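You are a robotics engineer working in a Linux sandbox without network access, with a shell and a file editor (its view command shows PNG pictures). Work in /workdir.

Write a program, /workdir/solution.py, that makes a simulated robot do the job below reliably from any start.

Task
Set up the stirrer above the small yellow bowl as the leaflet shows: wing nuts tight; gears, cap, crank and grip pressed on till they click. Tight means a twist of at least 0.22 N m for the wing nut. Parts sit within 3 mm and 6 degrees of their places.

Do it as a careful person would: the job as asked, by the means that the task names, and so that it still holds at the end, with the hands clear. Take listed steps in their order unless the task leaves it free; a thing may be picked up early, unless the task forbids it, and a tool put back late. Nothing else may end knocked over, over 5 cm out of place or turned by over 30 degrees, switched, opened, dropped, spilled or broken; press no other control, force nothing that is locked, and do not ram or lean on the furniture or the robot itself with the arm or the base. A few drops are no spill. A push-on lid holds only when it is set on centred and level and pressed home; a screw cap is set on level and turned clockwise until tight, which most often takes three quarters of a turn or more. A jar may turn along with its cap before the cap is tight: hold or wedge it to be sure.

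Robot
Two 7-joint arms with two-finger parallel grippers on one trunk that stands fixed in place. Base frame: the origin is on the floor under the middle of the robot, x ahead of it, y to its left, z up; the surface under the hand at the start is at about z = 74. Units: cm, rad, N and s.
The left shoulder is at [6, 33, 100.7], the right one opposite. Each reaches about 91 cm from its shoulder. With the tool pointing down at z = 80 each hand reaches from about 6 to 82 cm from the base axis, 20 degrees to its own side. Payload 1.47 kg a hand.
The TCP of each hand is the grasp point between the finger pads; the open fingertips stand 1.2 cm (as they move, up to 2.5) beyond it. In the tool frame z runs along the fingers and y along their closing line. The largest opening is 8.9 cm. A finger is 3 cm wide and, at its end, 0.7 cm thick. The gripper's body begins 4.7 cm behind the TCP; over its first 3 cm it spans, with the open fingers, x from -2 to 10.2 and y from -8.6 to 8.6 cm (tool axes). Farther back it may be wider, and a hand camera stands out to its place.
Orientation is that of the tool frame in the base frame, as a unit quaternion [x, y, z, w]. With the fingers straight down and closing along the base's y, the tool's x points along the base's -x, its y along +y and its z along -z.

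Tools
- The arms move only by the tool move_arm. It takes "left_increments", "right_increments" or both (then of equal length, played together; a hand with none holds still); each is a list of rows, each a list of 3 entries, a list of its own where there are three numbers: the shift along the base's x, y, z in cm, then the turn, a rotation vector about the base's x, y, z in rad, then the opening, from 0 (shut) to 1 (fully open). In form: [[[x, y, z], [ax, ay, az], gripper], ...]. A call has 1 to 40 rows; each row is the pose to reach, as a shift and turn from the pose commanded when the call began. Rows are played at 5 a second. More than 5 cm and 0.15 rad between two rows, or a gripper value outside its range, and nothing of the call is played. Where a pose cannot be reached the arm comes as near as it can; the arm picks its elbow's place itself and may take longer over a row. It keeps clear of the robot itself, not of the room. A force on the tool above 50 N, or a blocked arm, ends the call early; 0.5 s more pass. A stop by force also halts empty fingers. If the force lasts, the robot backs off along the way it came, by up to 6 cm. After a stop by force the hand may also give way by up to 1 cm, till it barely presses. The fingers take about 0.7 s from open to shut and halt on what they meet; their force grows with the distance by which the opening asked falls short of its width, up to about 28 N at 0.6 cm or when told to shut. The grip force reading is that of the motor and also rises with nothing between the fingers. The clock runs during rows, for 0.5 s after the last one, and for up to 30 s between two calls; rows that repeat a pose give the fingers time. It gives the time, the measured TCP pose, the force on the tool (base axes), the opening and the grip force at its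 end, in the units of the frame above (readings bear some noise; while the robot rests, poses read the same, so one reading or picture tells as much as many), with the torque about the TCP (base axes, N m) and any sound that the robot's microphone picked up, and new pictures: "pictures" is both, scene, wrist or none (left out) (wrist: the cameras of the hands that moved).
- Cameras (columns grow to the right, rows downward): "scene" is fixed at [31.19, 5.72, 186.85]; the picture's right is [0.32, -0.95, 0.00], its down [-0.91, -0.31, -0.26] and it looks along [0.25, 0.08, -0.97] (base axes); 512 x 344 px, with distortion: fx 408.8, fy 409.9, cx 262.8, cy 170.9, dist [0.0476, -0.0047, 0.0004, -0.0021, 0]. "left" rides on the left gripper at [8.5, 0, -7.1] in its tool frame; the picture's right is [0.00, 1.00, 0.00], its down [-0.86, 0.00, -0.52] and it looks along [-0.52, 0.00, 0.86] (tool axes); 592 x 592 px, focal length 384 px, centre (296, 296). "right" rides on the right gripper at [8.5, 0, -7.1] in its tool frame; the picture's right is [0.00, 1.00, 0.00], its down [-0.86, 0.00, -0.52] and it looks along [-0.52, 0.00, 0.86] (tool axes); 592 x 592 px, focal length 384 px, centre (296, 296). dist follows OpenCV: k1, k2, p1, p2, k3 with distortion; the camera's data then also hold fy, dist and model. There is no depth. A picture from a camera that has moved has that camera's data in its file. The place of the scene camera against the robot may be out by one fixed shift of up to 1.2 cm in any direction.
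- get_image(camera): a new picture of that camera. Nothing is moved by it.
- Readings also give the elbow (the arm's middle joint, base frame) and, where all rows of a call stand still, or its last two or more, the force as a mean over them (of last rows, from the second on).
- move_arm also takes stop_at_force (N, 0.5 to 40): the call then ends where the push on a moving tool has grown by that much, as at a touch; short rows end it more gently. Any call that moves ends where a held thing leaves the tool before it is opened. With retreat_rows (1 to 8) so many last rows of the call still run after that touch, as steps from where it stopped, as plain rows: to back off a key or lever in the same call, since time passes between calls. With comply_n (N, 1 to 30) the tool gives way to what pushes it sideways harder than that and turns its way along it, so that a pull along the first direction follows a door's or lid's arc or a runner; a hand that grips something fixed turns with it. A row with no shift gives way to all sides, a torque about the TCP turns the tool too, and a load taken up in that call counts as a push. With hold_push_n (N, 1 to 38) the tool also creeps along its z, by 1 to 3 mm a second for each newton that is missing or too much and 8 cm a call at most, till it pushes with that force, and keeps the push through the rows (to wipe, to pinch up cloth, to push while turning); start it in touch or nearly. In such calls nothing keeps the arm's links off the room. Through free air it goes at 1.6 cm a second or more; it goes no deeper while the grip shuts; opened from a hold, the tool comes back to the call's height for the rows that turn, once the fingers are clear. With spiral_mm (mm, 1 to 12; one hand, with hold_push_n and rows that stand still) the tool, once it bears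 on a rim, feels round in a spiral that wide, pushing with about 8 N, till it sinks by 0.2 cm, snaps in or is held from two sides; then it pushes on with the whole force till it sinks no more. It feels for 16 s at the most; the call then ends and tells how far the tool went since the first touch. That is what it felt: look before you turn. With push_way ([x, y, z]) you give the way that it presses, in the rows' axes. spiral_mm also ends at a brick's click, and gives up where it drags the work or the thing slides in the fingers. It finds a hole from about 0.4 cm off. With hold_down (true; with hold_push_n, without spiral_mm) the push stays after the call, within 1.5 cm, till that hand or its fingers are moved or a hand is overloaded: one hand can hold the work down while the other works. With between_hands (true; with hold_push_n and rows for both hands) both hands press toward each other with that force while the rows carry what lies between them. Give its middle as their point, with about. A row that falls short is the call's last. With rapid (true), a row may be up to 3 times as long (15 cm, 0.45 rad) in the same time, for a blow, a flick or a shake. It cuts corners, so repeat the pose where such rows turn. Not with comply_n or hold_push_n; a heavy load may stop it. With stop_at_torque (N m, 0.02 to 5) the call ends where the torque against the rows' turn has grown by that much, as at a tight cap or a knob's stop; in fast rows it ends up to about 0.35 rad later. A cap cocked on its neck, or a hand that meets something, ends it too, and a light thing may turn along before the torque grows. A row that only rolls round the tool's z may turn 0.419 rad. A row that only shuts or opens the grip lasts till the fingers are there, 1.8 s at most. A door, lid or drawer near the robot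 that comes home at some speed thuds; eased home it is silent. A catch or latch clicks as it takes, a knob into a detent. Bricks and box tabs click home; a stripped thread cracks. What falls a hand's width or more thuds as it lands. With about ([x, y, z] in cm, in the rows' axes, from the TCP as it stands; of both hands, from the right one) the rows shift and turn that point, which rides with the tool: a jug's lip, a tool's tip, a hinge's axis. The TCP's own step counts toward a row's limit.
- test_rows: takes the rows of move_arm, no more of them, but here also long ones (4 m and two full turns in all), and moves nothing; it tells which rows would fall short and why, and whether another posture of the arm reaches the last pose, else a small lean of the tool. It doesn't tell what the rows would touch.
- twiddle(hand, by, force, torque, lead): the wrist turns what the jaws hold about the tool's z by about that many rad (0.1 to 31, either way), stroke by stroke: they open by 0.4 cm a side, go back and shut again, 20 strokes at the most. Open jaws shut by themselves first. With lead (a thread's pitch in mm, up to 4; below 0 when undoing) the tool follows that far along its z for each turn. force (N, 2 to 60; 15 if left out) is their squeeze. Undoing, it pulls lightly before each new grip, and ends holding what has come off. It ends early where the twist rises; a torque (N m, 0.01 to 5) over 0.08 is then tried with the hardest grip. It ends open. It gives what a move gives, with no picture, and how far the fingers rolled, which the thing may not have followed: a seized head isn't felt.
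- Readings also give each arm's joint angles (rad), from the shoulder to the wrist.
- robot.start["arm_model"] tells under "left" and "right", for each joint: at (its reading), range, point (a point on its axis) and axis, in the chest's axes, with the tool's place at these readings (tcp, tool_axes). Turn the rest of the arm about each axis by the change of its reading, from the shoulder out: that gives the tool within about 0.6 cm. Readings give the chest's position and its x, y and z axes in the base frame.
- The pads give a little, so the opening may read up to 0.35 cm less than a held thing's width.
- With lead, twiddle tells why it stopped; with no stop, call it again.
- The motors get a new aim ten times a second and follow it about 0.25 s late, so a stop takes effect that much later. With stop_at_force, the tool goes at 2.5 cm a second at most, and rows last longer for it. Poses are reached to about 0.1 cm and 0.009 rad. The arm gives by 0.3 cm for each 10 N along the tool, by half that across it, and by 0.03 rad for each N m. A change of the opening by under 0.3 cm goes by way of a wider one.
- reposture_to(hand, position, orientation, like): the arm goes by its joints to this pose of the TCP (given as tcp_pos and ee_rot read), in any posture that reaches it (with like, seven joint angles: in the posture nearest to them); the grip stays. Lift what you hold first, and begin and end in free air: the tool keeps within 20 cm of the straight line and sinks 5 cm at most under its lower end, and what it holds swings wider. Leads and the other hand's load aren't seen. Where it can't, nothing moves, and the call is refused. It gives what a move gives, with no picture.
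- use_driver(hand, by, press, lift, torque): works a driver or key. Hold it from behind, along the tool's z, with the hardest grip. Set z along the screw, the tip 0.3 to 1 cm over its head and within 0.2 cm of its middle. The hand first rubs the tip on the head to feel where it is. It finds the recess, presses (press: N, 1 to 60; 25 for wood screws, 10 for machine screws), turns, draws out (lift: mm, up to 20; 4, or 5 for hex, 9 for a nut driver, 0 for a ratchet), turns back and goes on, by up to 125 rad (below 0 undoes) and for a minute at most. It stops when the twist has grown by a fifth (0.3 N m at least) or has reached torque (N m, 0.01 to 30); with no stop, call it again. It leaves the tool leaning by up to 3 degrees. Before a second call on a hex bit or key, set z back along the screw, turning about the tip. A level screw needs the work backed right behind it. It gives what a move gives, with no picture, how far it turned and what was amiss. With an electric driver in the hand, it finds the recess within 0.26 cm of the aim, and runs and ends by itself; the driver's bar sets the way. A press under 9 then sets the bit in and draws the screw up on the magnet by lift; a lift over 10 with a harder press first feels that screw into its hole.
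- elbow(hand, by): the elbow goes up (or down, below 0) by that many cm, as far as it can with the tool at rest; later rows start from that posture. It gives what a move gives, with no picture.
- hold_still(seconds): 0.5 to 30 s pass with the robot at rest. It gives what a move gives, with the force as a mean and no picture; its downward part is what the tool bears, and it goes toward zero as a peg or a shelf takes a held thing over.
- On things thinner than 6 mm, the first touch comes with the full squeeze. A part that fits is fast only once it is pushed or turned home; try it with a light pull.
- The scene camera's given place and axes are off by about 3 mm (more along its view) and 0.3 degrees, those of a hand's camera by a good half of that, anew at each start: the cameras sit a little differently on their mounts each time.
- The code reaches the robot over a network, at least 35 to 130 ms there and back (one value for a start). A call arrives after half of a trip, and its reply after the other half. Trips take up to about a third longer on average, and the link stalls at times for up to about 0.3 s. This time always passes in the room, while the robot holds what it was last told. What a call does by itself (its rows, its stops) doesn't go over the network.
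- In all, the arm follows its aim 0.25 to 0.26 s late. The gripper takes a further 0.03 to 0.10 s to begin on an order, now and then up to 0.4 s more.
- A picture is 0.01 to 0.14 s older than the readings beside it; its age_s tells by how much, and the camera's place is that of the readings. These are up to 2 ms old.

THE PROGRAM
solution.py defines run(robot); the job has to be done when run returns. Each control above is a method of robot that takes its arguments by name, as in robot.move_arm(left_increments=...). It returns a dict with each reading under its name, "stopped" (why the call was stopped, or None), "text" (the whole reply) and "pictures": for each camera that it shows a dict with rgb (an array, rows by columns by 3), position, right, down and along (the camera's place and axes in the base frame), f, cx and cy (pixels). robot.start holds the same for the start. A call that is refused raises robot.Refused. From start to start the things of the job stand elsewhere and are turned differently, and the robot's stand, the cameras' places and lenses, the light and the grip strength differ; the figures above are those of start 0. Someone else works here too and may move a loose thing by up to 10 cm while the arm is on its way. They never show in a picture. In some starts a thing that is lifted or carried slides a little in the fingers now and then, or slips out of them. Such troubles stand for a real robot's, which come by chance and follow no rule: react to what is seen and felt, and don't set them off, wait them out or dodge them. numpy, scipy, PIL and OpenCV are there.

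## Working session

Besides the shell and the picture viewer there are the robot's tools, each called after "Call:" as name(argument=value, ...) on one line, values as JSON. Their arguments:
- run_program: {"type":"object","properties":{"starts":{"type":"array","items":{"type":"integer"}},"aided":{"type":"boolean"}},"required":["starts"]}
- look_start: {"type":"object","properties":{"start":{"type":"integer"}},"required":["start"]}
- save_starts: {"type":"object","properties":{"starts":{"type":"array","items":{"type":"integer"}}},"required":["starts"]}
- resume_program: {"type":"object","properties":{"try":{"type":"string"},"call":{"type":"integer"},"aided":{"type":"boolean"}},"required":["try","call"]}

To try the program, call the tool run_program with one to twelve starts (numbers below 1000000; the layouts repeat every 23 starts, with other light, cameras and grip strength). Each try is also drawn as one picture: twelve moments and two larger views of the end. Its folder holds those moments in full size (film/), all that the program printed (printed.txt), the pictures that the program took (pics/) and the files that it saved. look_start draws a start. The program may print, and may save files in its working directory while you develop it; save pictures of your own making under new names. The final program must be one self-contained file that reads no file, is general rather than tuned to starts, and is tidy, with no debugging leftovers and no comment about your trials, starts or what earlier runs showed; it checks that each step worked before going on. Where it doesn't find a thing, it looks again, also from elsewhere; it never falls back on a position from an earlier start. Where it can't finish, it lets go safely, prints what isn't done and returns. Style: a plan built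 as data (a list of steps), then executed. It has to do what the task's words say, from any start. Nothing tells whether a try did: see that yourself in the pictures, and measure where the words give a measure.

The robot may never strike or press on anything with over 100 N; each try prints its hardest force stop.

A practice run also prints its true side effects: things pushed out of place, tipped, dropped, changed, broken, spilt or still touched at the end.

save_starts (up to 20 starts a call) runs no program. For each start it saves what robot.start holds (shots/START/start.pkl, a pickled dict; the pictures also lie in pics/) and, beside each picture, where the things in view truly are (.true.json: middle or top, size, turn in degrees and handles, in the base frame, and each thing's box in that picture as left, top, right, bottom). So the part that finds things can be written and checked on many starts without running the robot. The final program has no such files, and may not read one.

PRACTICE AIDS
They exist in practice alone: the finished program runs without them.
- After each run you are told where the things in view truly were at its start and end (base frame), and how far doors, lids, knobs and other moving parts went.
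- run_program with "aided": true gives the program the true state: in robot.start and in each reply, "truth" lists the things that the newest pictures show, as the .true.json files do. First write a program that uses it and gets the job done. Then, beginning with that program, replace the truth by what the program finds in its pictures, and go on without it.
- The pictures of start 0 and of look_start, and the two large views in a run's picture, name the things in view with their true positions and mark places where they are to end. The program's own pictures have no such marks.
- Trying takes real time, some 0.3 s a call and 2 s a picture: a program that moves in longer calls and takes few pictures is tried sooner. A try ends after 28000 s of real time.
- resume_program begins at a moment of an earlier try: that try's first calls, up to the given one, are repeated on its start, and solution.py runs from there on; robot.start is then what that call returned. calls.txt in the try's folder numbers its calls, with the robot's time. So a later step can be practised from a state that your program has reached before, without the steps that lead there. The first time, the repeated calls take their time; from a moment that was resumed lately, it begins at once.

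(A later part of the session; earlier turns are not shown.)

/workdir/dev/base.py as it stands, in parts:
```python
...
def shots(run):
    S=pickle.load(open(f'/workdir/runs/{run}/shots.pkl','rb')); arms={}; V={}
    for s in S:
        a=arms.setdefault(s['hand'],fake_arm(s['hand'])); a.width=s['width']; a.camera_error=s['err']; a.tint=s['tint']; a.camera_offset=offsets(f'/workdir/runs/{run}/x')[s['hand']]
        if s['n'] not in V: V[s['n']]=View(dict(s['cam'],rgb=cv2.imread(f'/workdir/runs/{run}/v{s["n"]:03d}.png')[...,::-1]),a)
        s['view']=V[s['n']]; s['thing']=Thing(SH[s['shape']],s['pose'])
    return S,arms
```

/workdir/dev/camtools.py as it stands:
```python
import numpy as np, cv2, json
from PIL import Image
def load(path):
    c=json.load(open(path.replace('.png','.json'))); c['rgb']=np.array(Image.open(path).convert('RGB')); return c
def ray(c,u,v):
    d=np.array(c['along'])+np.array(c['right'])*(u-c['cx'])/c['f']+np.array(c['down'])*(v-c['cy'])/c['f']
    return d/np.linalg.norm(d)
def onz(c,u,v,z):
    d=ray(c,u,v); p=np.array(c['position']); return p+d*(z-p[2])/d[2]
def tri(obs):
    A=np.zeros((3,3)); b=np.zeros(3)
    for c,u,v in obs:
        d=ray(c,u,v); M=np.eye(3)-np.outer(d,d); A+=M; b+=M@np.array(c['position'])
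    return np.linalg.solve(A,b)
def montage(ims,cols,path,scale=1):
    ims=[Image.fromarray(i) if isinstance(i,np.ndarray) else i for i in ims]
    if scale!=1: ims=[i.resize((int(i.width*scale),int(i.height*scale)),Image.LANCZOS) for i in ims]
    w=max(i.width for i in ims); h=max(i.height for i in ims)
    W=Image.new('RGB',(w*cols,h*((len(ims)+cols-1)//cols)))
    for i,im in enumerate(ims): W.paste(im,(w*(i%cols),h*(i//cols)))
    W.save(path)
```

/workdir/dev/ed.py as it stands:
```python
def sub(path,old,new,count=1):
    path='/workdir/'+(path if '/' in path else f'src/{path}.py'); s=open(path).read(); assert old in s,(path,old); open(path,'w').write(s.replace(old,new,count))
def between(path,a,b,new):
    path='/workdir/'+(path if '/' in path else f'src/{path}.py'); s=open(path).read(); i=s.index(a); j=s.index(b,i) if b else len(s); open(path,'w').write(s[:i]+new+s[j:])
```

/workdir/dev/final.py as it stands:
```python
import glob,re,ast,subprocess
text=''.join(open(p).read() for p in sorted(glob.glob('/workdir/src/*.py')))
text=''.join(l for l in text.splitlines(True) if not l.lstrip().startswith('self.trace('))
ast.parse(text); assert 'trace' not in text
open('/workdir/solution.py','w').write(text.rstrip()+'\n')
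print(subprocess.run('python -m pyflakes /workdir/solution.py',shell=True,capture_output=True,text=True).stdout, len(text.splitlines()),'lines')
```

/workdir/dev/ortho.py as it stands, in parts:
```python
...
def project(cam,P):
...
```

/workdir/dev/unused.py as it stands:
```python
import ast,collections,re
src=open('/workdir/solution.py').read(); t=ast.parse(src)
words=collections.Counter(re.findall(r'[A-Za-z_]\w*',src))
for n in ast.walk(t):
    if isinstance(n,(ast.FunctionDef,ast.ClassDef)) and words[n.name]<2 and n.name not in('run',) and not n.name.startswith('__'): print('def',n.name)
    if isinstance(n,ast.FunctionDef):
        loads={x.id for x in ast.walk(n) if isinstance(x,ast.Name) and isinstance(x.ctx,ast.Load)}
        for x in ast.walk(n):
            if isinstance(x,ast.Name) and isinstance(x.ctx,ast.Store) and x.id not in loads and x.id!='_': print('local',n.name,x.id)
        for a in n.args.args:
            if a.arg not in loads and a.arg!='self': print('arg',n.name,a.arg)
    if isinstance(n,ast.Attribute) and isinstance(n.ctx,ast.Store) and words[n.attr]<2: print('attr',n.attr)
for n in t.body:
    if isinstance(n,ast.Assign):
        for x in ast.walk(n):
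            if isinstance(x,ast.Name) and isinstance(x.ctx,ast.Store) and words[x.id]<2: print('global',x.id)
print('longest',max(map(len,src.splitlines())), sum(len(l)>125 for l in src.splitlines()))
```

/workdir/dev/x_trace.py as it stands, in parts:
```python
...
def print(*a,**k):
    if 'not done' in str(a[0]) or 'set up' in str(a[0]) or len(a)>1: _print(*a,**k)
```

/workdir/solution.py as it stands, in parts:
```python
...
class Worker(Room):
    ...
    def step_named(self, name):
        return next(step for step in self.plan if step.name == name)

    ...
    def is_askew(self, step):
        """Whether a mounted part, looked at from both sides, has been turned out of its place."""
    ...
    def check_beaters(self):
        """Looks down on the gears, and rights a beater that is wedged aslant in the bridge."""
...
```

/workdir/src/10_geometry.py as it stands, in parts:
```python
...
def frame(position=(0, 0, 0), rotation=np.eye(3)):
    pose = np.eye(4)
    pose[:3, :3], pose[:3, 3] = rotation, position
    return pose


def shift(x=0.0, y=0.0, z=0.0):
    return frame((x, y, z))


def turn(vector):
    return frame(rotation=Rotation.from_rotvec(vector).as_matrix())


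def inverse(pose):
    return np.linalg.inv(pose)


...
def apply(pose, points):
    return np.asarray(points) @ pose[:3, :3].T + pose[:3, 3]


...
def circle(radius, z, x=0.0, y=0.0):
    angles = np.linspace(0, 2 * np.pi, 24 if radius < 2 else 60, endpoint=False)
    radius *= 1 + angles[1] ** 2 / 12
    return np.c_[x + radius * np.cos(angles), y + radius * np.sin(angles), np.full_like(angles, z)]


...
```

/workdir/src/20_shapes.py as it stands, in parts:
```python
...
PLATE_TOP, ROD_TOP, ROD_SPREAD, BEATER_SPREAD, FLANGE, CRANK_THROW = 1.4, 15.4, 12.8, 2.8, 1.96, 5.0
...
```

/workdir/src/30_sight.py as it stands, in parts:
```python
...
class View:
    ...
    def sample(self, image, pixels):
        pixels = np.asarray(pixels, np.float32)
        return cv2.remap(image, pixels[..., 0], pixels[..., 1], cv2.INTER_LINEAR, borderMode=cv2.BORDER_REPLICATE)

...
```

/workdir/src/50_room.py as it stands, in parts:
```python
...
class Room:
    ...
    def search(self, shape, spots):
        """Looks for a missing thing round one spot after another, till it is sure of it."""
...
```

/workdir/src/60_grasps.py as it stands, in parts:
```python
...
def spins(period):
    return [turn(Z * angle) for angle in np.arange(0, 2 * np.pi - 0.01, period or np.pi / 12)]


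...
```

```bash
cd /workdir; export OMP_NUM_THREADS=1 OPENBLAS_NUM_THREADS=1; cat dev/base.py; cat > dev/t_wedge2.py <<'EOF'
exec(open('/workdir/dev/base.py').read())
import glob,os
rows=[]
for d in sorted(glob.glob('/workdir/runs/03[0-9]_*')):
    if not os.path.exists(d+'/shots.pkl'): continue
    run=os.path.basename(d)
    try: S=shots(run)[0]
    except Exception as e: print(run,'ERR',e); continue
    for s in S:
        if s['tag']!='lean': continue
        view=s['view']; view.arm.camera_error=s['err']; view.arm.tint=s['tint']
        G=s['before']; C=G@shift(z=-1.4)
        def contrast(move):
            rings = view.project(apply(move @ G, [circle(radius, 0.8) for radius in (2.5, 3.05)]))
            inside, outside = (view.sample(view.tones, rings)[..., 0] - view.arm.tint[0]).clip(0, 0.25).mean(1)
            return inside - outside
        edges = [C @ spin @ shift(x=FLANGE) for spin in spins(np.pi / 8)]
        lean = max((edge @ turn(Y * 0.25) @ inverse(edge) for edge in edges), key=contrast)
        lv=[max(contrast(frame(p)) for p in circle(r,0)) for r in (0.15,0.3,0.45,0.6)]
        print(run,s['n'],'lean %.3f level %.3f'%(contrast(lean),contrast(np.eye(4))),np.round(lv,3),'<<<' if contrast(lean)>contrast(np.eye(4))+.05 else '')
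EOF
python dev/t_wedge2.py > /tmp/w2.txt 2>&1; wc -l /tmp/w2.txt; grep -E '<<<|ERR' /tmp/w2.txt; python - <<'EOF'
import re
v=[(float(m[1])-float(m[2]),l.strip()) for l in open('/tmp/w2.txt') if (m:=re.search(r'lean (\S+) level (\S+)',l)) and '<<<' not in l]
v.sort(reverse=True)
for a,b in v[:14]: print(round(a,3),b)
EOF
```

```text
import sys,pickle,glob,types
sys.path.insert(0,'/workdir/dev')
for f in sorted(glob.glob('/workdir/src/*.py')): exec(compile(open(f).read(),f,'exec'))
from camtools import montage
np.set_printoptions(precision=3,suppress=True,linewidth=160)
class FA(types.SimpleNamespace): __hash__=object.__hash__; __eq__=object.__eq__
def fake_arm(name="left"): return FA(name=name,width=8.88,camera_error=np.eye(4),tint=(0.2,-0.33),camera_offset=np.zeros(3))
def draw(view,things,scale=3,crop=None,others=()):
    im=cv2.resize(view.rgb.astype(np.uint8),None,fx=scale,fy=scale,interpolation=cv2.INTER_CUBIC)
    allp=[]
    for t in things:
        p,n=outline(t,view,others); uv=(view.project(p)+.5)*scale-.5; allp.append(uv)
        for u,v in uv: cv2.circle(im,(int(round(u)),int(round(v))),0 if scale<3 else 1,(0,255,0),-1)
    if crop:
        a=np.vstack(allp); c=((a.min(0)+a.max(0))/2).astype(int) if len(a) else np.array([296*scale]*2)
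        im=cv2.copyMakeBorder(im,crop,crop,crop,crop,0)[c[1]+crop//2:c[1]+crop+crop//2,c[0]+crop//2:c[0]+crop+crop//2]
    return im[::-1,::-1]
def numfit(make,p0,sig,views,arm,cal=True,reaches=(6,6,4,4,3,3,2,2,2,1.5,1.5)):
    """make(p)->things; numeric fit of params and camera."""
    p=np.array(p0,float); sig=np.array(sig,float); n=len(p)
    for reach in reaches:
        T=make(p); Ts=[make(p+1e-2*np.eye(n)[i]) for i in range(n)]
        H=np.diag(np.r_[1/sig**2,[1/.17**2]*3,[1/.003**2]*3]) ; g=np.zeros(n+6)
        ce=difference(arm.camera_error,np.eye(4)); g[:n]=-(p-p0)/sig**2; g[n:]=-np.diag(H)[n:]*ce
        if not cal: H[n:,n:]+=np.eye(6)*1e14
        tot=[]
        for v in views:
            for k,t in enumerate(T):
                O=T+getattr(v,'others',[]); P,N=outline(t,v,O)
                if len(P)<6: continue
                off,w,_,Jc=edge_equations(P,N,v,reach)
                V=apply(t.pose,np.vstack([s.src for s in t.shape.solids]+t.shape.rims)); uv=v.project(V)
                own=np.concatenate([[i]*len(s) for i,s in enumerate([s.src for s in t.shape.solids]+t.shape.rims)])
                d,idx=cKDTree(V).query(P,k=2); wt=d[:,::-1]/(d.sum(1,keepdims=True)+1e-9)
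                J=np.zeros((len(P),n))
                for i in range(n):
                    t2=Ts[i][k]; dv=(v.project(apply(t2.pose,np.vstack([s.src for s in t2.shape.solids]+t2.shape.rims)))-uv)/1e-2
                    J[:,i]=((dv[idx]*wt[...,None]).sum(1)*N).sum(1)
                J=np.c_[J,Jc]; H+=J.T@(J*w[:,None]); g+=J.T@(w*off); tot.append(np.c_[off,w])
        d=np.linalg.solve(H,g); p+=d[:n]; arm.camera_error=moved(arm.camera_error,d[n:])
    tot=np.vstack(tot); print('rms',np.sqrt((tot[:,0]**2*tot[:,1]).sum()/tot[:,1].sum()),'w',tot[:,1].mean(),'cam',difference(arm.camera_error,np.eye(4))*[1,1,1,57.3,57.3,57.3])
    return p,np.sqrt(np.diag(np.linalg.inv(H)))[:n]
_oi=Solid.__init__
def _ni(self,*g):
    _oi(self,*g); self.src=np.vstack(g)
Solid.__init__=_ni
import os,json,re
@functools.lru_cache(None)
def offsets(path):
    d=os.path.dirname(path)
    if os.path.exists(d+'/offsets.pkl'): return pickle.load(open(d+'/offsets.pkl','rb'))
    st=pickle.load(open('/workdir/shots/%s/start.pkl'%d.split('start')[1],'rb'))
    return {n:Arm(types.SimpleNamespace(start=st),n).camera_offset for n in('left','right')}
def load_views(path):
    arms={}
    out=[]
    for p in pickle.load(open(path,'rb')):
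        a=arms.setdefault(p['hand'],fake_arm(p['hand'])); a.camera_offset=p['offset'] if 'offset' in p else offsets(path)[p['hand']]; a.width=p.get('width',8.88)
        v=View(p,a); v.tag=p['tag']; out.append(v)
    return out,arms
def ortho(view,z,x0,x1,y0,y1,s=8,grid=None):
    Xg,Yg=np.meshgrid(np.arange(x1,x0,-1/s),np.arange(y1,y0,-1/s),indexing='ij')
    im=view.sample(view.rgb,view.project(np.stack([Xg,Yg,np.full_like(Xg,z)],-1))).clip(0,255).astype(np.uint8)
    if grid:
        for x in range(int(np.ceil(x0/grid))*grid,int(x1)+1,grid):
            r=int((x1-x)*s); cv2.line(im,(0,r),(8,r),(0,255,0)); cv2.putText(im,str(x),(10,r+4),0,.4,(0,255,0))
        for y in range(int(np.ceil(y0/grid))*grid,int(y1)+1,grid):
            c=int((y1-y)*s); cv2.line(im,(c,0),(c,8),(0,255,0)); cv2.putText(im,str(y),(c-8,20),0,.4,(0,255,0))
    return im
def survey(i): return load_views(sorted(glob.glob(f'/workdir/runs/0??_start{i}/views.pkl'))[0])
SH={s.name:s for s in (BASE,RACK,STRIP,LEAFLET,BOWL,BRIDGE)+LOOSE}
SH.update({'tips '+n:s.tips for n,s in SH.items() if s.tips}); Arm.trace=Room.trace=lambda *a,**k:None
def shots(run):
    S=pickle.load(open(f'/workdir/runs/{run}/shots.pkl','rb')); arms={}; V={}
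    for s in S:
        a=arms.setdefault(s['hand'],fake_arm(s['hand'])); a.width=s['width']; a.camera_error=s['err']; a.tint=s['tint']; a.camera_offset=offsets(f'/workdir/runs/{run}/x')[s['hand']]
        if s['n'] not in V: V[s['n']]=View(dict(s['cam'],rgb=cv2.imread(f'/workdir/runs/{run}/v{s["n"]:03d}.png')[...,::-1]),a)
        s['view']=V[s['n']]; s['thing']=Thing(SH[s['shape']],s['pose'])
    return S,arms
221 /tmp/w2.txt
031_start153 74 lean 0.124 level 0.033 [0.061 0.094 0.128 0.149] <<<
031_start153 79 lean 0.118 level 0.051 [0.08  0.103 0.133 0.146] <<<
031_start153 93 lean 0.116 level 0.019 [0.033 0.06  0.095 0.121] <<<
031_start154 62 lean 0.124 level 0.063 [0.088 0.107 0.127 0.138] <<<
031_start154 68 lean 0.111 level 0.047 [0.091 0.117 0.132 0.149] <<<
031_start154 79 lean 0.116 level 0.010 [0.03  0.047 0.086 0.106] <<<
031_start155 68 lean 0.115 level 0.042 [0.077 0.096 0.115 0.133] <<<
031_start155 74 lean 0.134 level 0.076 [0.1   0.128 0.144 0.143] <<<
031_start155 85 lean 0.109 level 0.055 [0.078 0.099 0.113 0.119] <<<
031_start155 86 lean 0.110 level 0.058 [0.079 0.102 0.114 0.119] <<<
031_start155 87 lean 0.110 level 0.058 [0.08  0.102 0.113 0.12 ] <<<
031_start155 88 lean 0.112 level 0.057 [0.079 0.102 0.114 0.12 ] <<<
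032_start156 100 lean 0.168 level 0.055 [0.081 0.122 0.166 0.174] <<<
032_start156 101 lean 0.170 level 0.049 [0.077 0.133 0.166 0.172] <<<
032_start156 102 lean 0.168 level 0.054 [0.076 0.118 0.158 0.179] <<<
032_start157 85 lean 0.206 level 0.048 [0.088 0.154 0.2   0.207] <<<
032_start158 75 lean 0.196 level 0.088 [0.153 0.205 0.225 0.191] <<<
032_start158 86 lean 0.191 level 0.046 [0.079 0.134 0.18  0.195] <<<
032_start158 92 lean 0.169 level 0.022 [0.044 0.073 0.111 0.164] <<<
032_start159 65 lean 0.199 level 0.058 [0.075 0.111 0.173 0.225] <<<
032_start159 76 lean 0.203 level 0.048 [0.086 0.141 0.193 0.211] <<<
032_start159 93 lean 0.204 level 0.041 [0.092 0.149 0.198 0.203] <<<
039_start406 13 lean 0.194 level 0.111 [0.18  0.219 0.217 0.176] <<<
039_start406 14 lean 0.193 level 0.124 [0.194 0.223 0.214 0.174] <<<
039_start406 15 lean 0.200 level 0.115 [0.183 0.222 0.219 0.178] <<<
039_start406 16 lean 0.192 level 0.125 [0.193 0.222 0.219 0.173] <<<
039_start406 17 lean 0.199 level 0.111 [0.183 0.219 0.223 0.187] <<<
0.047 032_start156 63 lean 0.188 level 0.141 [0.211 0.242 0.244 0.179]
0.047 031_start154 85 lean 0.088 level 0.041 [0.064 0.094 0.101 0.1  ]
0.036 031_start155 75 lean 0.153 level 0.117 [0.144 0.161 0.154 0.146]
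0.036 031_start154 85 lean 0.147 level 0.111 [0.143 0.158 0.153 0.142]
0.035 031_start154 74 lean 0.137 level 0.102 [0.114 0.132 0.139 0.135]
0.035 031_start155 69 lean 0.155 level 0.120 [0.151 0.168 0.156 0.142]
0.029 032_start156 103 lean 0.021 level -0.008 [-0.002  0.01   0.017  0.021]
0.027 031_start154 80 lean 0.150 level 0.123 [0.154 0.162 0.146 0.135]
0.026 031_start154 86 lean 0.145 level 0.119 [0.147 0.157 0.145 0.136]
0.025 030_start139 1 lean 0.077 level 0.052 [0.065 0.066 0.076 0.083]
0.025 030_start139 7 lean -0.005 level -0.030 [-0.017 -0.008 -0.005 -0.003]
0.023 031_start155 87 lean 0.161 level 0.138 [0.172 0.181 0.163 0.143]
0.023 031_start154 69 lean 0.142 level 0.119 [0.139 0.145 0.137 0.129]
0.022 031_start155 88 lean 0.160 level 0.138 [0.171 0.18  0.162 0.143]
```

```bash
cd /workdir; export OMP_NUM_THREADS=1 OPENBLAS_NUM_THREADS=1; cat > /tmp/e.py <<'EOF'
from ed import sub
sub('70_work','''PECKS = np.array([(radius * math.cos(angle), radius * math.sin(angle), 0)
                  for radius, count in ((0, 1), (1, 6), (1.9, 11), (0, 1)) for angle in np.arange(count) * 10 * np.pi / count])
''','''PECKS = np.array([(radius * math.cos(angle), radius * math.sin(angle), 0)
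                  for radius, count in ((0, 1), (1, 6), (1.9, 11), (0, 1))
                  for angle in np.arange(count) * 10 * np.pi / count])
''')
sub('70_work','''        if not self.is_askew(self.step_named("crank")):
''','''        if self.check_beaters() and not self.is_askew(self.step_named("crank")):
''')
EOF
PYTHONPATH=dev python /tmp/e.py; python dev/final.py; python dev/unused.py; diff solution.py dev/solution_036.py; awk '{ if (length($0)>m) m=length($0) } END {print m}' solution.py
```

```text
 2417 lines
local edge_guesses row
local edge_guesses row
longest 125 0
1605,1607c1605,1606
< PECKS = np.array([(radius * math.cos(angle), radius * math.sin(angle), 0)
<                   for radius, count in ((0, 1), (1, 6), (1.9, 11), (0, 1))
<                   for angle in np.arange(count) * 10 * np.pi / count])
---
> PECKS = np.array([(0, 0, 0)] + [(radius * math.cos(angle), radius * math.sin(angle), 0)
>                                 for radius, count in ((1, 6), (1.9, 11)) for angle in np.arange(count) * 10 * np.pi / count])
2344c2343
<         if self.check_beaters() and not self.is_askew(self.step_named("crank")):
---
>         if not self.is_askew(self.step_named("crank")):
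125
```

Call:
run_program(starts=[412,413,414,415,416,417,418,419,420,421,422,423])

```text
start 412: the program ran to its end; ended at 1678 s after 725 calls; force stops 0; side effects: none; picture: runs/040_start412/film.png
truly, at the start (base frame, cm): stirrer base middle [50.0, 20.0, 81.7], turned -90.0 degrees; small folding bowl middle [41.7, 50.9, 78.1], turned 81.0 degrees; stirrer bridge middle [34.0, 20.0, 74.6], turned -90.0 degrees; red beater middle [60.6, 57.8, 75.7], turned 14.0 degrees; long pillar middle [45.7, -20.7, 78.1], turned 166.0 degrees; rim clamp middle [44.9, -5.7, 74.5], turned -93.0 degrees; short spacer middle [72.5, -12.0, 75.1], turned 47.0 degrees; white beater middle [35.9, 34.3, 76.3], turned 120.0 degrees; long pillar middle [49.1, -13.2, 78.1], turned -64.0 degrees; rim clamp middle [30.9, -20.3, 74.5], turned -157.0 degrees; short spacer middle [62.2, 13.2, 75.1], turned 136.0 degrees; wing nut middle [27.7, -5.9, 75.1], turned -85.0 degrees; wing nut middle [65.5, -2.4, 75.1], turned 165.0 degrees; beater gear middle [34.9, -6.8, 75.0], turned 22.0 degrees; beater gear middle [46.2, -27.8, 75.0], turned 39.0 degrees; spindle cap middle [51.0, -7.7, 74.7], turned -94.0 degrees
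truly, at the end (base frame, cm): stirrer base middle [49.9, 20.0, 81.7], turned -90.0 degrees; small folding bowl middle [49.9, 20.0, 79.5], turned -42.0 degrees; stirrer bridge middle [49.9, 20.0, 87.3], turned -91.0 degrees; red beater middle [49.9, 17.3, 84.9], turned -16.0 degrees; long pillar middle [49.8, 7.3, 79.5], turned 111.0 degrees; rim clamp middle [49.9, 8.6, 84.0], turned 89.0 degrees; white beater middle [50.0, 22.9, 84.4], turned -126.0 degrees; long pillar middle [50.0, 32.9, 79.5], turned 39.0 degrees; rim clamp middle [50.0, 31.6, 84.0], turned -90.0 degrees; short spacer middle [49.9, 32.9, 85.6], turned 154.0 degrees; wing nut middle [50.0, 32.8, 89.0], turned -37.0 degrees; wing nut middle [49.9, 7.2, 89.0], turned 126.0 degrees; beater gear middle [50.0, 22.9, 90.3], turned 56.0 degrees; beater gear middle [49.9, 17.3, 90.3], turned -55.0 degrees; spindle cap middle [50.0, 22.9, 92.1], turned -80.0 degrees; stirrer crank middle [49.8, 14.9, 93.5], turned -91.0 degrees
clearing: the white beater slipped out
clearing: the white beater is not where it was
clearing: the white beater is not where it was
clearing: the white beater is not where it was
clearing: the white beater is not where it was
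clearing: the white beater is not where it was
clearing: the white beater is not where it was
clearing: the white beater is not where it was
clearing: the white beater is not where it was
left rim clamp: the rim clamp slipped out
white beater: the white beater is not where it was
white beater: the white beater is not where it was
white beater: the white beater is not where it was
white beater: the white beater is not where it was
the stirrer is set up

start 413: the program ran to its end; ended at 1235 s after 669 calls; force stops 0; side effects: none; picture: runs/040_start413/film.png
truly, at the start (base frame, cm): stirrer base middle [60.0, 10.0, 81.7], turned -90.0 degrees; small folding bowl middle [46.1, 45.2, 78.1], turned -57.0 degrees; stirrer bridge middle [46.1, 8.9, 74.6], turned -84.0 degrees; red beater middle [75.8, 31.6, 75.7], turned 6.0 degrees; long pillar middle [75.3, 10.9, 78.1], turned 134.0 degrees; rim clamp middle [54.8, -22.5, 74.5], turned -9.0 degrees; short spacer middle [54.9, -11.1, 75.1], turned 74.0 degrees; white beater middle [77.1, 41.9, 75.8], turned 23.0 degrees; long pillar middle [59.5, -13.2, 78.1], turned 34.0 degrees; rim clamp middle [60.8, -32.6, 74.5], turned 101.0 degrees; short spacer middle [39.0, -1.6, 75.1], turned 59.0 degrees; wing nut middle [73.9, -13.8, 75.1], turned 155.0 degrees; wing nut middle [49.4, -28.4, 75.1], turned -148.0 degrees; beater gear middle [45.7, -18.1, 75.0], turned -43.0 degrees; beater gear middle [40.5, -37.6, 75.0], turned 34.0 degrees; spindle cap middle [36.7, -10.5, 74.7], turned -37.0 degrees
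truly, at the end (base frame, cm): stirrer base middle [59.9, 10.0, 81.7], turned -90.0 degrees; small folding bowl middle [60.0, 10.1, 79.5], turned -72.0 degrees; stirrer bridge middle [60.0, 10.1, 87.3], turned -90.0 degrees; red beater middle [60.0, 7.2, 84.9], turned -57.0 degrees; long pillar middle [59.9, -2.8, 79.5], turned 128.0 degrees; white beater middle [60.0, 12.9, 84.4], turned 87.0 degrees; rim clamp middle [59.9, -1.5, 84.0], turned 90.0 degrees; wing nut middle [59.9, 22.8, 89.0], turned 148.0 degrees; wing nut middle [59.9, -2.8, 89.0], turned -173.0 degrees; beater gear middle [60.0, 12.9, 90.3], turned -48.0 degrees; beater gear middle [60.0, 7.2, 90.3], turned -53.0 degrees; spindle cap middle [60.0, 12.9, 92.1], turned 7.0 degrees; stirrer crank middle [60.0, 4.9, 93.5], turned -90.0 degrees; crank grip middle [60.0, 2.2, 95.7], turned 161.0 degrees
the stirrer is set up

start 414: the program ran to its end; ended at 2196 s after 701 calls; force stops 0; side effects: st bridge is still touched; picture: runs/040_start414/film.png
truly, at the start (base frame, cm): stirrer base middle [66.4, 17.7, 81.7], turned -88.0 degrees; small folding bowl middle [53.0, 51.7, 78.1], turned 80.0 degrees; stirrer bridge middle [52.3, 15.0, 74.6], turned 94.0 degrees; red beater middle [74.4, 59.7, 75.7], turned -103.0 degrees; long pillar middle [59.3, -10.5, 78.1], turned -44.0 degrees; rim clamp middle [44.9, -22.7, 74.5], turned -117.0 degrees; short spacer middle [50.5, -18.4, 75.1], turned 61.0 degrees; white beater middle [82.8, 48.3, 75.7], turned 130.0 degrees; long pillar middle [78.4, -7.3, 78.1], turned -162.0 degrees; rim clamp middle [73.0, -34.3, 74.5], turned 87.0 degrees; short spacer middle [51.4, -13.6, 75.1], turned 2.0 degrees; wing nut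 middle [61.7, -25.8, 75.1], turned 17.0 degrees; wing nut middle [68.1, -12.7, 75.1], turned 38.0 degrees; beater gear middle [44.0, -12.7, 75.0], turned -99.0 degrees; beater gear middle [48.1, -36.1, 75.0], turned -137.0 degrees; spindle cap middle [63.2, -4.5, 74.7], turned 31.0 degrees
truly, at the end (base frame, cm): stirrer base middle [65.8, 17.8, 81.7], turned -90.0 degrees; small folding bowl middle [65.8, 17.6, 79.5], turned 15.0 degrees; red beater middle [74.4, 59.7, 75.7], turned -103.0 degrees; white beater middle [85.9, 50.3, 75.7], turned 130.0 degrees; long pillar middle [65.7, 5.0, 79.5], turned -123.0 degrees; beater gear middle [44.0, -12.7, 75.0], turned -99.0 degrees; beater gear middle [48.1, -36.1, 75.0], turned -137.0 degrees; spindle cap middle [63.2, -4.5, 74.7], turned 31.0 degrees; stirrer crank middle [53.9, -24.3, 75.6], turned 37.0 degrees; crank grip middle [40.3, -33.5, 75.4], turned 61.0 degrees; leaflet middle [96.3, 17.9, 87.3], turned -86.0 degrees
clearing: the white beater slipped out
white beater: there is no way to take the white beater
white beater: the white beater is not where it was
white beater: the white beater is not where it was
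white beater: there is no way to take the white beater
white beater: the white beater is not where it was
white beater: there is no way to take the white beater
white beater: the white beater is not where it was
white beater: the white beater is not where it was
white beater: the left arm was stopped: stopped in row 2 (left hand): the force on the tool changed by as much as was asked; the commanded pose now lies on the row's line, as far along as the tool got
withdrawing: the left arm was stopped: stopped in row 1 (left hand): the force on the tool changed by as much as was asked; the commanded pose now lies on the row's line, as far along as the tool got
withdrawing: the left arm was stopped: stopped in row 1 (left hand): the force on the tool changed by as much as was asked; the commanded pose now lies on the row's line, as far along as the tool got
withdrawing: the left arm was stopped: stopped in row 1 (left hand): the force on the tool changed by as much as was asked; the commanded pose now lies on the row's line, as far along as the tool got
not done: white beater, red beater, left gear, right gear, cap, crank, grip

start 415: the program ran to its end; ended at 1178 s after 648 calls; force stops 0; side effects: none; picture: runs/040_start415/film.png
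truly, at the start (base frame, cm): stirrer base middle [62.9, 22.0, 81.7], turned -85.0 degrees; small folding bowl middle [44.5, 55.1, 78.1], turned 139.0 degrees; stirrer bridge middle [34.4, 20.9, 74.6], turned -90.0 degrees; red beater middle [71.0, 51.3, 75.7], turned -91.0 degrees; long pillar middle [72.9, -13.4, 78.1], turned -120.0 degrees; rim clamp middle [71.1, -6.2, 74.5], turned -156.0 degrees; short spacer middle [40.3, -23.9, 75.1], turned -117.0 degrees; white beater middle [46.3, 36.7, 75.7], turned 5.0 degrees; long pillar middle [63.0, -26.8, 75.0], turned -178.0 degrees; rim clamp middle [52.6, 1.0, 74.5], turned 70.0 degrees; short spacer middle [41.2, 8.9, 75.1], turned -166.0 degrees; wing nut middle [46.0, 23.0, 75.1], turned 92.0 degrees; wing nut middle [69.8, 1.5, 75.1], turned -70.0 degrees; beater gear middle [47.3, 15.8, 75.0], turned 97.0 degrees; beater gear middle [41.2, 1.0, 75.0], turned 155.0 degrees; spindle cap middle [34.5, -25.6, 74.7], turned -116.0 degrees
truly, at the end (base frame, cm): stirrer base middle [62.8, 22.0, 81.7], turned -85.0 degrees; small folding bowl middle [62.9, 22.0, 79.5], turned 115.0 degrees; stirrer bridge middle [62.9, 22.1, 87.3], turned -85.0 degrees; white beater middle [62.7, 25.0, 84.4], turned 18.0 degrees; long pillar middle [61.7, 34.7, 79.5], turned -168.0 degrees; rim clamp middle [61.8, 33.4, 84.0], turned -85.0 degrees; short spacer middle [61.8, 34.8, 85.6], turned -125.0 degrees; wing nut middle [61.7, 34.8, 89.0], turned 13.0 degrees; wing nut middle [64.0, 9.3, 89.0], turned -50.0 degrees; beater gear middle [63.1, 19.3, 90.3], turned 101.0 degrees; beater gear middle [62.7, 25.0, 90.3], turned 147.0 degrees; spindle cap middle [62.7, 25.0, 92.1], turned -70.0 degrees; stirrer crank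 middle [63.2, 17.0, 93.5], turned -86.0 degrees
left pillar: the pillar slipped out
red beater: the left arm was stopped: stopped in row 4 (left hand): the force on the tool changed by as much as was asked; the commanded pose now lies on the row's line, as far along as the tool got
the stirrer is set up

start 416: the program ran to its end; ended at 1026 s after 531 calls; force stops 0; side effects: none; picture: runs/040_start416/film.png
truly, at the start (base frame, cm): stirrer base middle [47.8, 17.7, 81.7], turned -97.0 degrees; small folding bowl middle [37.3, 61.0, 78.1], turned 47.0 degrees; stirrer bridge middle [31.9, 20.8, 74.6], turned 94.0 degrees; red beater middle [58.3, 39.0, 83.1], turned 167.0 degrees; long pillar middle [63.7, -8.5, 78.1], turned 84.0 degrees; rim clamp middle [41.7, -21.1, 74.5], turned -132.0 degrees; short spacer middle [45.1, -10.0, 75.1], turned 109.0 degrees; white beater middle [48.2, 39.5, 75.8], turned 94.0 degrees; long pillar middle [37.3, -13.7, 78.1], turned 67.0 degrees; rim clamp middle [49.8, -21.3, 74.5], turned -71.0 degrees; short spacer middle [63.8, 4.8, 75.1], turned -149.0 degrees; wing nut middle [50.2, -3.5, 75.1], turned -108.0 degrees; wing nut middle [31.3, -20.1, 75.1], turned -132.0 degrees; beater gear middle [30.3, -0.9, 75.0], turned -97.0 degrees; beater gear middle [35.2, -32.5, 75.0], turned -12.0 degrees; stirrer crank middle [64.7, -17.3, 75.6], turned -63.0 degrees
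truly, at the end (base frame, cm): stirrer base middle [47.8, 17.7, 81.7], turned -97.0 degrees; small folding bowl middle [47.8, 17.8, 79.5], turned -6.0 degrees; stirrer bridge middle [47.8, 17.7, 87.3], turned 83.0 degrees; red beater middle [47.4, 15.0, 84.9], turned 106.0 degrees; long pillar middle [46.2, 5.0, 79.5], turned 134.0 degrees; rim clamp middle [49.1, 29.1, 84.0], turned -97.0 degrees; white beater middle [48.1, 20.6, 84.4], turned -142.0 degrees; long pillar middle [49.4, 30.5, 79.5], turned -166.0 degrees; rim clamp middle [46.4, 6.3, 84.0], turned 82.0 degrees; wing nut middle [49.4, 30.4, 89.0], turned -76.0 degrees; wing nut middle [46.2, 5.0, 89.0], turned -95.0 degrees; beater gear middle [48.1, 20.6, 90.3], turned -78.0 degrees; beater gear middle [47.4, 15.0, 90.3], turned 38.0 degrees; spindle cap middle [48.1, 20.6, 92.1], turned -178.0 degrees; stirrer crank middle [47.2, 12.6, 93.5], turned -95.0 degrees; crank grip middle [46.9, 10.0, 95.7], turned 66.0 degrees
red beater: the fingers missed the red beater
the stirrer is set up

start 417: the program ran to its end; ended at 1003 s after 556 calls; force stops 0; side effects: none; picture: runs/040_start417/film.png
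truly, at the start (base frame, cm): stirrer base middle [50.0, 20.0, 81.7], turned -90.0 degrees; small folding bowl middle [41.2, 58.4, 78.1], turned -134.0 degrees; stirrer bridge middle [31.1, 24.2, 74.6], turned -87.0 degrees; red beater middle [51.6, 41.0, 75.7], turned -1.0 degrees; long pillar middle [63.5, -14.6, 78.1], turned 56.0 degrees; rim clamp middle [46.9, -27.9, 74.5], turned 123.0 degrees; short spacer middle [62.8, 24.1, 75.1], turned 120.0 degrees; white beater middle [62.6, 50.9, 75.7], turned 16.0 degrees; long pillar middle [45.2, -18.1, 78.1], turned -128.0 degrees; rim clamp middle [64.7, -2.0, 74.5], turned 82.0 degrees; short spacer middle [36.5, -21.9, 75.1], turned 87.0 degrees; wing nut middle [49.0, -12.4, 75.1], turned 43.0 degrees; wing nut middle [43.2, -4.2, 75.1], turned -53.0 degrees; beater gear middle [32.2, -4.9, 75.0], turned -141.0 degrees; beater gear middle [35.0, -14.6, 75.0], turned 42.0 degrees; spindle cap middle [38.2, -30.2, 74.7], turned 51.0 degrees
truly, at the end (base frame, cm): stirrer base middle [49.9, 20.1, 81.7], turned -90.0 degrees; small folding bowl middle [49.9, 19.8, 79.5], turned 150.0 degrees; stirrer bridge middle [49.9, 20.0, 87.3], turned -90.0 degrees; red beater middle [50.0, 17.2, 84.9], turned 142.0 degrees; long pillar middle [49.9, 7.2, 79.5], turned 118.0 degrees; rim clamp middle [49.8, 8.5, 84.0], turned 90.0 degrees; short spacer middle [49.9, 32.9, 85.6], turned 53.0 degrees; white beater middle [50.0, 22.8, 84.4], turned -65.0 degrees; long pillar middle [50.0, 32.9, 79.5], turned -49.0 degrees; rim clamp middle [49.9, 31.6, 84.0], turned -90.0 degrees; wing nut middle [49.8, 7.3, 89.0], turned 44.0 degrees; wing nut middle [50.0, 32.9, 89.0], turned -35.0 degrees; beater gear middle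 [50.0, 22.8, 90.3], turned -137.0 degrees; beater gear middle [50.0, 17.2, 90.3], turned 84.0 degrees; spindle cap middle [50.0, 22.8, 92.1], turned 139.0 degrees; stirrer crank middle [49.9, 14.8, 93.5], turned -91.0 degrees
left spacer: the fingers missed the spacer
the stirrer is set up

start 418: the program ran to its end; ended at 1107 s after 594 calls; force stops 0; side effects: none; picture: runs/040_start418/film.png
truly, at the start (base frame, cm): stirrer base middle [44.0, 10.5, 81.7], turned -90.0 degrees; small folding bowl middle [35.1, 46.8, 78.1], turned 65.0 degrees; stirrer bridge middle [28.9, 15.9, 74.6], turned -97.0 degrees; red beater middle [63.2, 36.1, 75.8], turned -123.0 degrees; long pillar middle [34.7, -45.7, 78.1], turned 46.0 degrees; rim clamp middle [40.6, -18.9, 74.5], turned -126.0 degrees; short spacer middle [56.8, 7.9, 75.1], turned 133.0 degrees; white beater middle [63.2, 25.2, 75.7], turned -38.0 degrees; long pillar middle [36.0, -30.2, 78.1], turned 77.0 degrees; rim clamp middle [52.6, -39.1, 74.5], turned -51.0 degrees; short spacer middle [46.5, -11.4, 75.1], turned 82.0 degrees; wing nut middle [28.0, -5.1, 75.1], turned 1.0 degrees; wing nut middle [57.0, -21.6, 75.1], turned 21.0 degrees; beater gear middle [31.3, -14.0, 75.0], turned 100.0 degrees; beater gear middle [31.2, -23.0, 75.0], turned 170.0 degrees; spindle cap middle [67.0, -19.2, 74.7], turned -141.0 degrees
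truly, at the end (base frame, cm): stirrer base middle [44.0, 10.5, 81.7], turned -91.0 degrees; small folding bowl middle [44.1, 10.6, 79.5], turned 155.0 degrees; stirrer bridge middle [44.0, 10.5, 87.3], turned -91.0 degrees; red beater middle [44.0, 7.7, 84.9], turned 98.0 degrees; white beater middle [44.0, 13.3, 84.4], turned -92.0 degrees; wing nut middle [43.9, -2.3, 89.0], turned 21.0 degrees; beater gear middle [44.0, 13.3, 90.3], turned -173.0 degrees; beater gear middle [44.0, 7.7, 90.3], turned -159.0 degrees
bowl: the bowl is not where it was
the stirrer is set up

start 419: the program ran to its end; ended at 1155 s after 618 calls; force stops 0; side effects: none; picture: runs/040_start419/film.png
truly, at the start (base frame, cm): stirrer base middle [52.2, 30.6, 81.7], turned -91.0 degrees; small folding bowl middle [36.8, 69.2, 78.1], turned 177.0 degrees; stirrer bridge middle [35.6, 34.5, 74.6], turned -76.0 degrees; red beater middle [64.9, 48.1, 75.7], turned -27.0 degrees; long pillar middle [66.3, 29.6, 78.1], turned -131.0 degrees; rim clamp middle [48.0, -11.7, 74.5], turned 67.0 degrees; short spacer middle [67.9, -10.4, 75.1], turned -4.0 degrees; white beater middle [57.3, 72.5, 75.7], turned -84.0 degrees; long pillar middle [64.8, 18.8, 78.1], turned -128.0 degrees; rim clamp middle [30.7, -15.7, 74.5], turned -41.0 degrees; short spacer middle [48.5, -2.2, 75.1], turned -150.0 degrees; wing nut middle [36.3, -23.2, 75.1], turned 8.0 degrees; wing nut middle [74.1, -4.8, 75.1], turned -34.0 degrees; beater gear middle [39.4, 4.8, 75.0], turned -143.0 degrees; beater gear middle [65.0, 8.4, 75.0], turned 39.0 degrees; spindle cap middle [34.6, 11.8, 74.7], turned 24.0 degrees
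truly, at the end (base frame, cm): stirrer base middle [52.1, 30.7, 81.7], turned -91.0 degrees; small folding bowl middle [52.0, 30.9, 79.5], turned 101.0 degrees; stirrer bridge middle [52.1, 30.6, 87.3], turned -91.0 degrees; red beater middle [52.1, 27.8, 84.9], turned -91.0 degrees; long pillar middle [52.3, 43.4, 79.5], turned -25.0 degrees; rim clamp middle [52.3, 42.2, 84.0], turned -91.0 degrees; white beater middle [52.2, 33.4, 84.4], turned -100.0 degrees; long pillar middle [51.9, 17.8, 79.5], turned -87.0 degrees; rim clamp middle [51.9, 19.1, 84.0], turned 89.0 degrees; short spacer middle [52.3, 43.4, 85.6], turned -161.0 degrees; wing nut middle [52.3, 43.5, 89.0], turned -19.0 degrees; wing nut middle [51.9, 17.9, 89.0], turned -51.0 degrees; beater gear middle [52.2, 33.4, 90.3], turned -82.0 degrees; beater gear middle [52.1, 27.8, 90.3], turned 56.0 degrees; spindle cap middle [52.2, 33.4, 92.1], turned 60.0 degrees; stirrer crank middle [52.1, 25.4, 93.5], turned -92.0 degrees
left wing nut: the fingers missed the wing nut
the stirrer is set up

start 420: the program ran to its end; ended at 1071 s after 593 calls; force stops 0; side effects: none; picture: runs/040_start420/film.png
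truly, at the start (base frame, cm): stirrer base middle [61.0, 17.9, 81.7], turned -82.0 degrees; small folding bowl middle [45.5, 53.5, 78.1], turned 98.0 degrees; stirrer bridge middle [45.1, 15.7, 74.6], turned -82.0 degrees; red beater middle [46.2, 31.2, 75.7], turned 54.0 degrees; long pillar middle [42.8, -27.1, 78.1], turned 59.0 degrees; rim clamp middle [68.5, -17.7, 74.5], turned 130.0 degrees; short spacer middle [72.0, -27.8, 75.1], turned -114.0 degrees; white beater middle [39.1, 30.5, 76.3], turned -101.0 degrees; long pillar middle [34.2, 3.0, 78.1], turned -126.0 degrees; rim clamp middle [48.1, -19.5, 74.5], turned 0.0 degrees; short spacer middle [40.0, -6.2, 75.1], turned 147.0 degrees; wing nut middle [34.8, -23.4, 75.1], turned 15.0 degrees; wing nut middle [36.7, -18.2, 75.1], turned 90.0 degrees; beater gear middle [73.4, -5.3, 75.0], turned -99.0 degrees; beater gear middle [59.9, -34.9, 75.0], turned -17.0 degrees; spindle cap middle [49.8, -6.7, 74.7], turned -27.0 degrees
truly, at the end (base frame, cm): stirrer base middle [60.8, 17.9, 81.7], turned -83.0 degrees; small folding bowl middle [60.9, 18.0, 79.5], turned 72.0 degrees; stirrer bridge middle [60.8, 17.8, 87.3], turned 98.0 degrees; red beater middle [61.2, 15.1, 84.9], turned 163.0 degrees; long pillar middle [62.5, 5.1, 79.5], turned 113.0 degrees; rim clamp middle [62.3, 6.5, 84.0], turned 97.0 degrees; white beater middle [60.5, 20.6, 84.4], turned -32.0 degrees; long pillar middle [59.2, 30.7, 79.5], turned -156.0 degrees; rim clamp middle [59.3, 29.3, 84.0], turned -82.0 degrees; short spacer middle [59.2, 30.6, 85.6], turned -166.0 degrees; wing nut middle [62.5, 5.2, 89.0], turned 64.0 degrees; wing nut middle [59.2, 30.6, 89.0], turned 138.0 degrees; beater gear middle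 [60.5, 20.6, 90.3], turned -92.0 degrees; beater gear middle [61.2, 15.1, 90.3], turned 2.0 degrees; spindle cap middle [60.5, 20.6, 92.1], turned 7.0 degrees; stirrer crank middle [61.5, 12.7, 93.5], turned -83.0 degrees
the stirrer is set up

start 421: the program ran to its end; ended at 1030 s after 533 calls; force stops 0; side effects: none; picture: runs/040_start421/film.png
truly, at the start (base frame, cm): stirrer base middle [49.5, 15.7, 81.7], turned -87.0 degrees; small folding bowl middle [39.9, 48.5, 78.1], turned -1.0 degrees; stirrer bridge middle [33.2, 14.3, 74.6], turned -103.0 degrees; red beater middle [59.8, 58.6, 75.7], turned -59.0 degrees; long pillar middle [64.1, 12.1, 78.1], turned 70.0 degrees; rim clamp middle [62.4, 28.3, 74.5], turned -28.0 degrees; short spacer middle [65.5, -13.9, 75.1], turned -37.0 degrees; white beater middle [64.0, 44.4, 75.7], turned 33.0 degrees; long pillar middle [62.1, 0.4, 78.1], turned 85.0 degrees; rim clamp middle [33.3, -33.6, 74.5], turned 168.0 degrees; short spacer middle [44.1, -5.3, 75.1], turned 130.0 degrees; wing nut middle [64.7, -4.0, 75.1], turned 1.0 degrees; wing nut middle [44.4, -15.1, 75.1], turned -63.0 degrees; beater gear middle [41.1, -24.0, 75.0], turned 18.0 degrees; beater gear middle [31.9, -19.0, 75.0], turned -4.0 degrees; spindle cap middle [36.0, -12.6, 74.7], turned 120.0 degrees
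truly, at the end (base frame, cm): stirrer base middle [49.4, 15.7, 81.7], turned -87.0 degrees; small folding bowl middle [49.4, 15.8, 79.5], turned -27.0 degrees; stirrer bridge middle [49.4, 15.7, 87.3], turned -87.0 degrees; red beater middle [49.6, 12.9, 84.9], turned -45.0 degrees; long pillar middle [48.6, 28.6, 79.5], turned 41.0 degrees; rim clamp middle [48.7, 27.2, 84.0], turned -86.0 degrees; white beater middle [49.2, 18.4, 84.4], turned 4.0 degrees; long pillar middle [50.1, 2.9, 79.5], turned 45.0 degrees; rim clamp middle [50.1, 4.2, 84.0], turned 94.0 degrees; short spacer middle [48.6, 28.5, 85.6], turned 164.0 degrees; wing nut middle [50.2, 3.0, 89.0], turned 19.0 degrees; wing nut middle [48.6, 28.5, 89.0], turned -45.0 degrees; beater gear middle [49.6, 12.9, 90.3], turned 35.0 degrees; beater gear middle [49.2, 18.4, 90.3], turned 73.0 degrees; spindle cap middle [49.2, 18.4, 92.1], turned 173.0 degrees; stirrer crank middle [49.7, 10.6, 93.5], turned -87.0 degrees
the stirrer is set up

start 422: the program ran to its end; ended at 1132 s after 631 calls; force stops 0; side effects: none; picture: runs/040_start422/film.png
truly, at the start (base frame, cm): stirrer base middle [44.7, 14.3, 81.7], turned -90.0 degrees; small folding bowl middle [33.2, 48.8, 78.1], turned -95.0 degrees; stirrer bridge middle [28.3, 18.8, 74.6], turned -107.0 degrees; red beater middle [60.8, 49.7, 75.7], turned -38.0 degrees; long pillar middle [67.0, -15.1, 78.1], turned 174.0 degrees; rim clamp middle [46.1, -14.3, 74.5], turned -7.0 degrees; short spacer middle [58.1, 1.4, 75.1], turned -173.0 degrees; white beater middle [61.0, 55.7, 75.8], turned -49.0 degrees; long pillar middle [58.1, -22.4, 78.1], turned -167.0 degrees; rim clamp middle [43.8, -24.2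, 74.5], turned 102.0 degrees; short spacer middle [25.2, 0.9, 75.1], turned -8.0 degrees; wing nut middle [29.0, -24.9, 75.1], turned 68.0 degrees; wing nut middle [43.4, -33.5, 75.1], turned 120.0 degrees; beater gear middle [36.3, -24.6, 75.0], turned -104.0 degrees; beater gear middle [29.6, -14.9, 75.0], turned -97.0 degrees; spindle cap middle [60.1, -11.0, 74.7], turned -62.0 degrees
truly, at the end (base frame, cm): stirrer base middle [44.6, 14.2, 81.7], turned -90.0 degrees; small folding bowl middle [44.6, 14.3, 79.5], turned -139.0 degrees; stirrer bridge middle [44.7, 14.2, 87.3], turned -90.0 degrees; red beater middle [44.6, 11.4, 84.9], turned 62.0 degrees; long pillar middle [44.7, 27.0, 79.5], turned 149.0 degrees; rim clamp middle [44.7, 25.8, 84.0], turned -91.0 degrees; short spacer middle [44.6, 27.0, 85.6], turned -178.0 degrees; white beater middle [44.7, 16.9, 84.4], turned -172.0 degrees; long pillar middle [44.6, 1.5, 79.5], turned -96.0 degrees; rim clamp middle [44.5, 2.7, 84.0], turned 89.0 degrees; wing nut middle [44.7, 27.0, 89.0], turned -38.0 degrees; wing nut middle [44.6, 1.4, 89.0], turned -178.0 degrees; beater gear middle [44.6, 11.4, 90.3], turned -75.0 degrees; beater gear middle [44.7, 16.9, 90.3], turned -70.0 degrees; spindle cap middle [44.7, 16.9, 92.1], turned -36.0 degrees; stirrer crank middle [44.6, 9.0, 93.5], turned -90.0 degrees
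red beater: the red beater slipped out
the stirrer is set up

start 423: the program ran to its end; ended at 1169 s after 612 calls; force stops 0; side effects: none; picture: runs/040_start423/film.png
truly, at the start (base frame, cm): stirrer base middle [57.8, 15.7, 81.7], turned 97.0 degrees; small folding bowl middle [45.5, 51.6, 78.1], turned 44.0 degrees; stirrer bridge middle [74.8, 18.1, 74.6], turned -89.0 degrees; red beater middle [82.9, 47.7, 75.7], turned -161.0 degrees; long pillar middle [49.9, -28.0, 78.1], turned -145.0 degrees; rim clamp middle [55.5, -7.5, 74.5], turned -179.0 degrees; short spacer middle [46.2, -14.1, 75.1], turned -32.0 degrees; white beater middle [67.1, 55.5, 75.8], turned 70.0 degrees; long pillar middle [61.4, -16.5, 78.1], turned 93.0 degrees; rim clamp middle [44.2, 11.3, 74.5], turned 98.0 degrees; short spacer middle [43.5, 4.1, 75.1], turned 54.0 degrees; wing nut middle [49.9, -34.6, 75.1], turned 135.0 degrees; wing nut middle [48.3, -5.6, 75.1], turned -170.0 degrees; beater gear middle [74.1, -15.0, 75.0], turned -23.0 degrees; beater gear middle [40.3, -16.7, 75.0], turned -180.0 degrees; spindle cap middle [39.5, -6.5, 74.7], turned 150.0 degrees
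truly, at the end (base frame, cm): stirrer base middle [57.8, 15.6, 81.7], turned 96.0 degrees; small folding bowl middle [57.8, 15.5, 79.5], turned 2.0 degrees; stirrer bridge middle [57.8, 15.6, 87.3], turned -84.0 degrees; rim clamp middle [56.5, 27.1, 84.0], turned -83.0 degrees; long pillar middle [56.3, 28.3, 79.5], turned 56.0 degrees; short spacer middle [56.3, 28.4, 85.6], turned 118.0 degrees; wing nut middle [59.2, 2.9, 89.0], turned -167.0 degrees; wing nut middle [56.3, 28.4, 89.0], turned 150.0 degrees; beater gear middle [58.2, 12.8, 90.3], turned -13.0 degrees; beater gear middle [57.5, 18.4, 90.3], turned 177.0 degrees; spindle cap middle [57.5, 18.4, 92.1], turned -160.0 degrees; stirrer crank middle [58.4, 10.4, 93.5], turned -84.0 degrees
bridge: the fingers missed the bridge
crank: the red beater stood aslant
the stirrer is set up
```

```bash
cd /workdir; ls runs/040_start414 runs/040_start414/film; ls runs/040_start414/pics | wc -l; tail -40 runs/040_start414/calls.txt | cut -c1-260
```

```text
runs/040_start414:
calls.txt
film
film.png
pics
printed.txt
solution.py

runs/040_start414/film:
00_0s.png
01_75s.png
02_147s.png
03_233s.png
04_325s.png
05_498s.png
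06_685s.png
07_1005s.png
08_1177s.png
09_1496s.png
10_1766s.png
11_2196s.png
348
661 2013.2 s get_image
662 2015.0 s reposture_to
663 2015.2 s get_image
664 2018.4 s reposture_to
665 2018.5 s get_image
666 2050.5 s reposture_to
667 2050.6 s get_image
668 2053.0 s reposture_to
669 2053.1 s get_image
670 2057.4 s reposture_to
671 2057.5 s get_image
672 2081.2 s reposture_to
673 2081.3 s get_image
674 2087.3 s reposture_to
675 2087.5 s get_image
676 2093.3 s reposture_to
677 2093.5 s get_image
678 2095.6 s reposture_to
679 2095.7 s get_image
680 2112.3 s reposture_to
681 2112.4 s get_image
682 2115.6 s reposture_to
683 2115.8 s get_image
684 2133.2 s reposture_to
685 2135.2 s reposture_to
686 2135.4 s get_image
687 2138.3 s reposture_to
688 2138.4 s get_image
689 2171.3 s reposture_to
690 2174.1 s reposture_to
691 2175.5 s move_arm
692 2177.0 s move_arm
693 2182.0 s move_arm
694 2186.0 s move_arm
695 2187.4 s move_arm
696 2188.9 s move_arm
697 2191.9 s move_arm
698 2193.3 s move_arm
699 2194.9 s move_arm
700 2196.3 s move_arm
```

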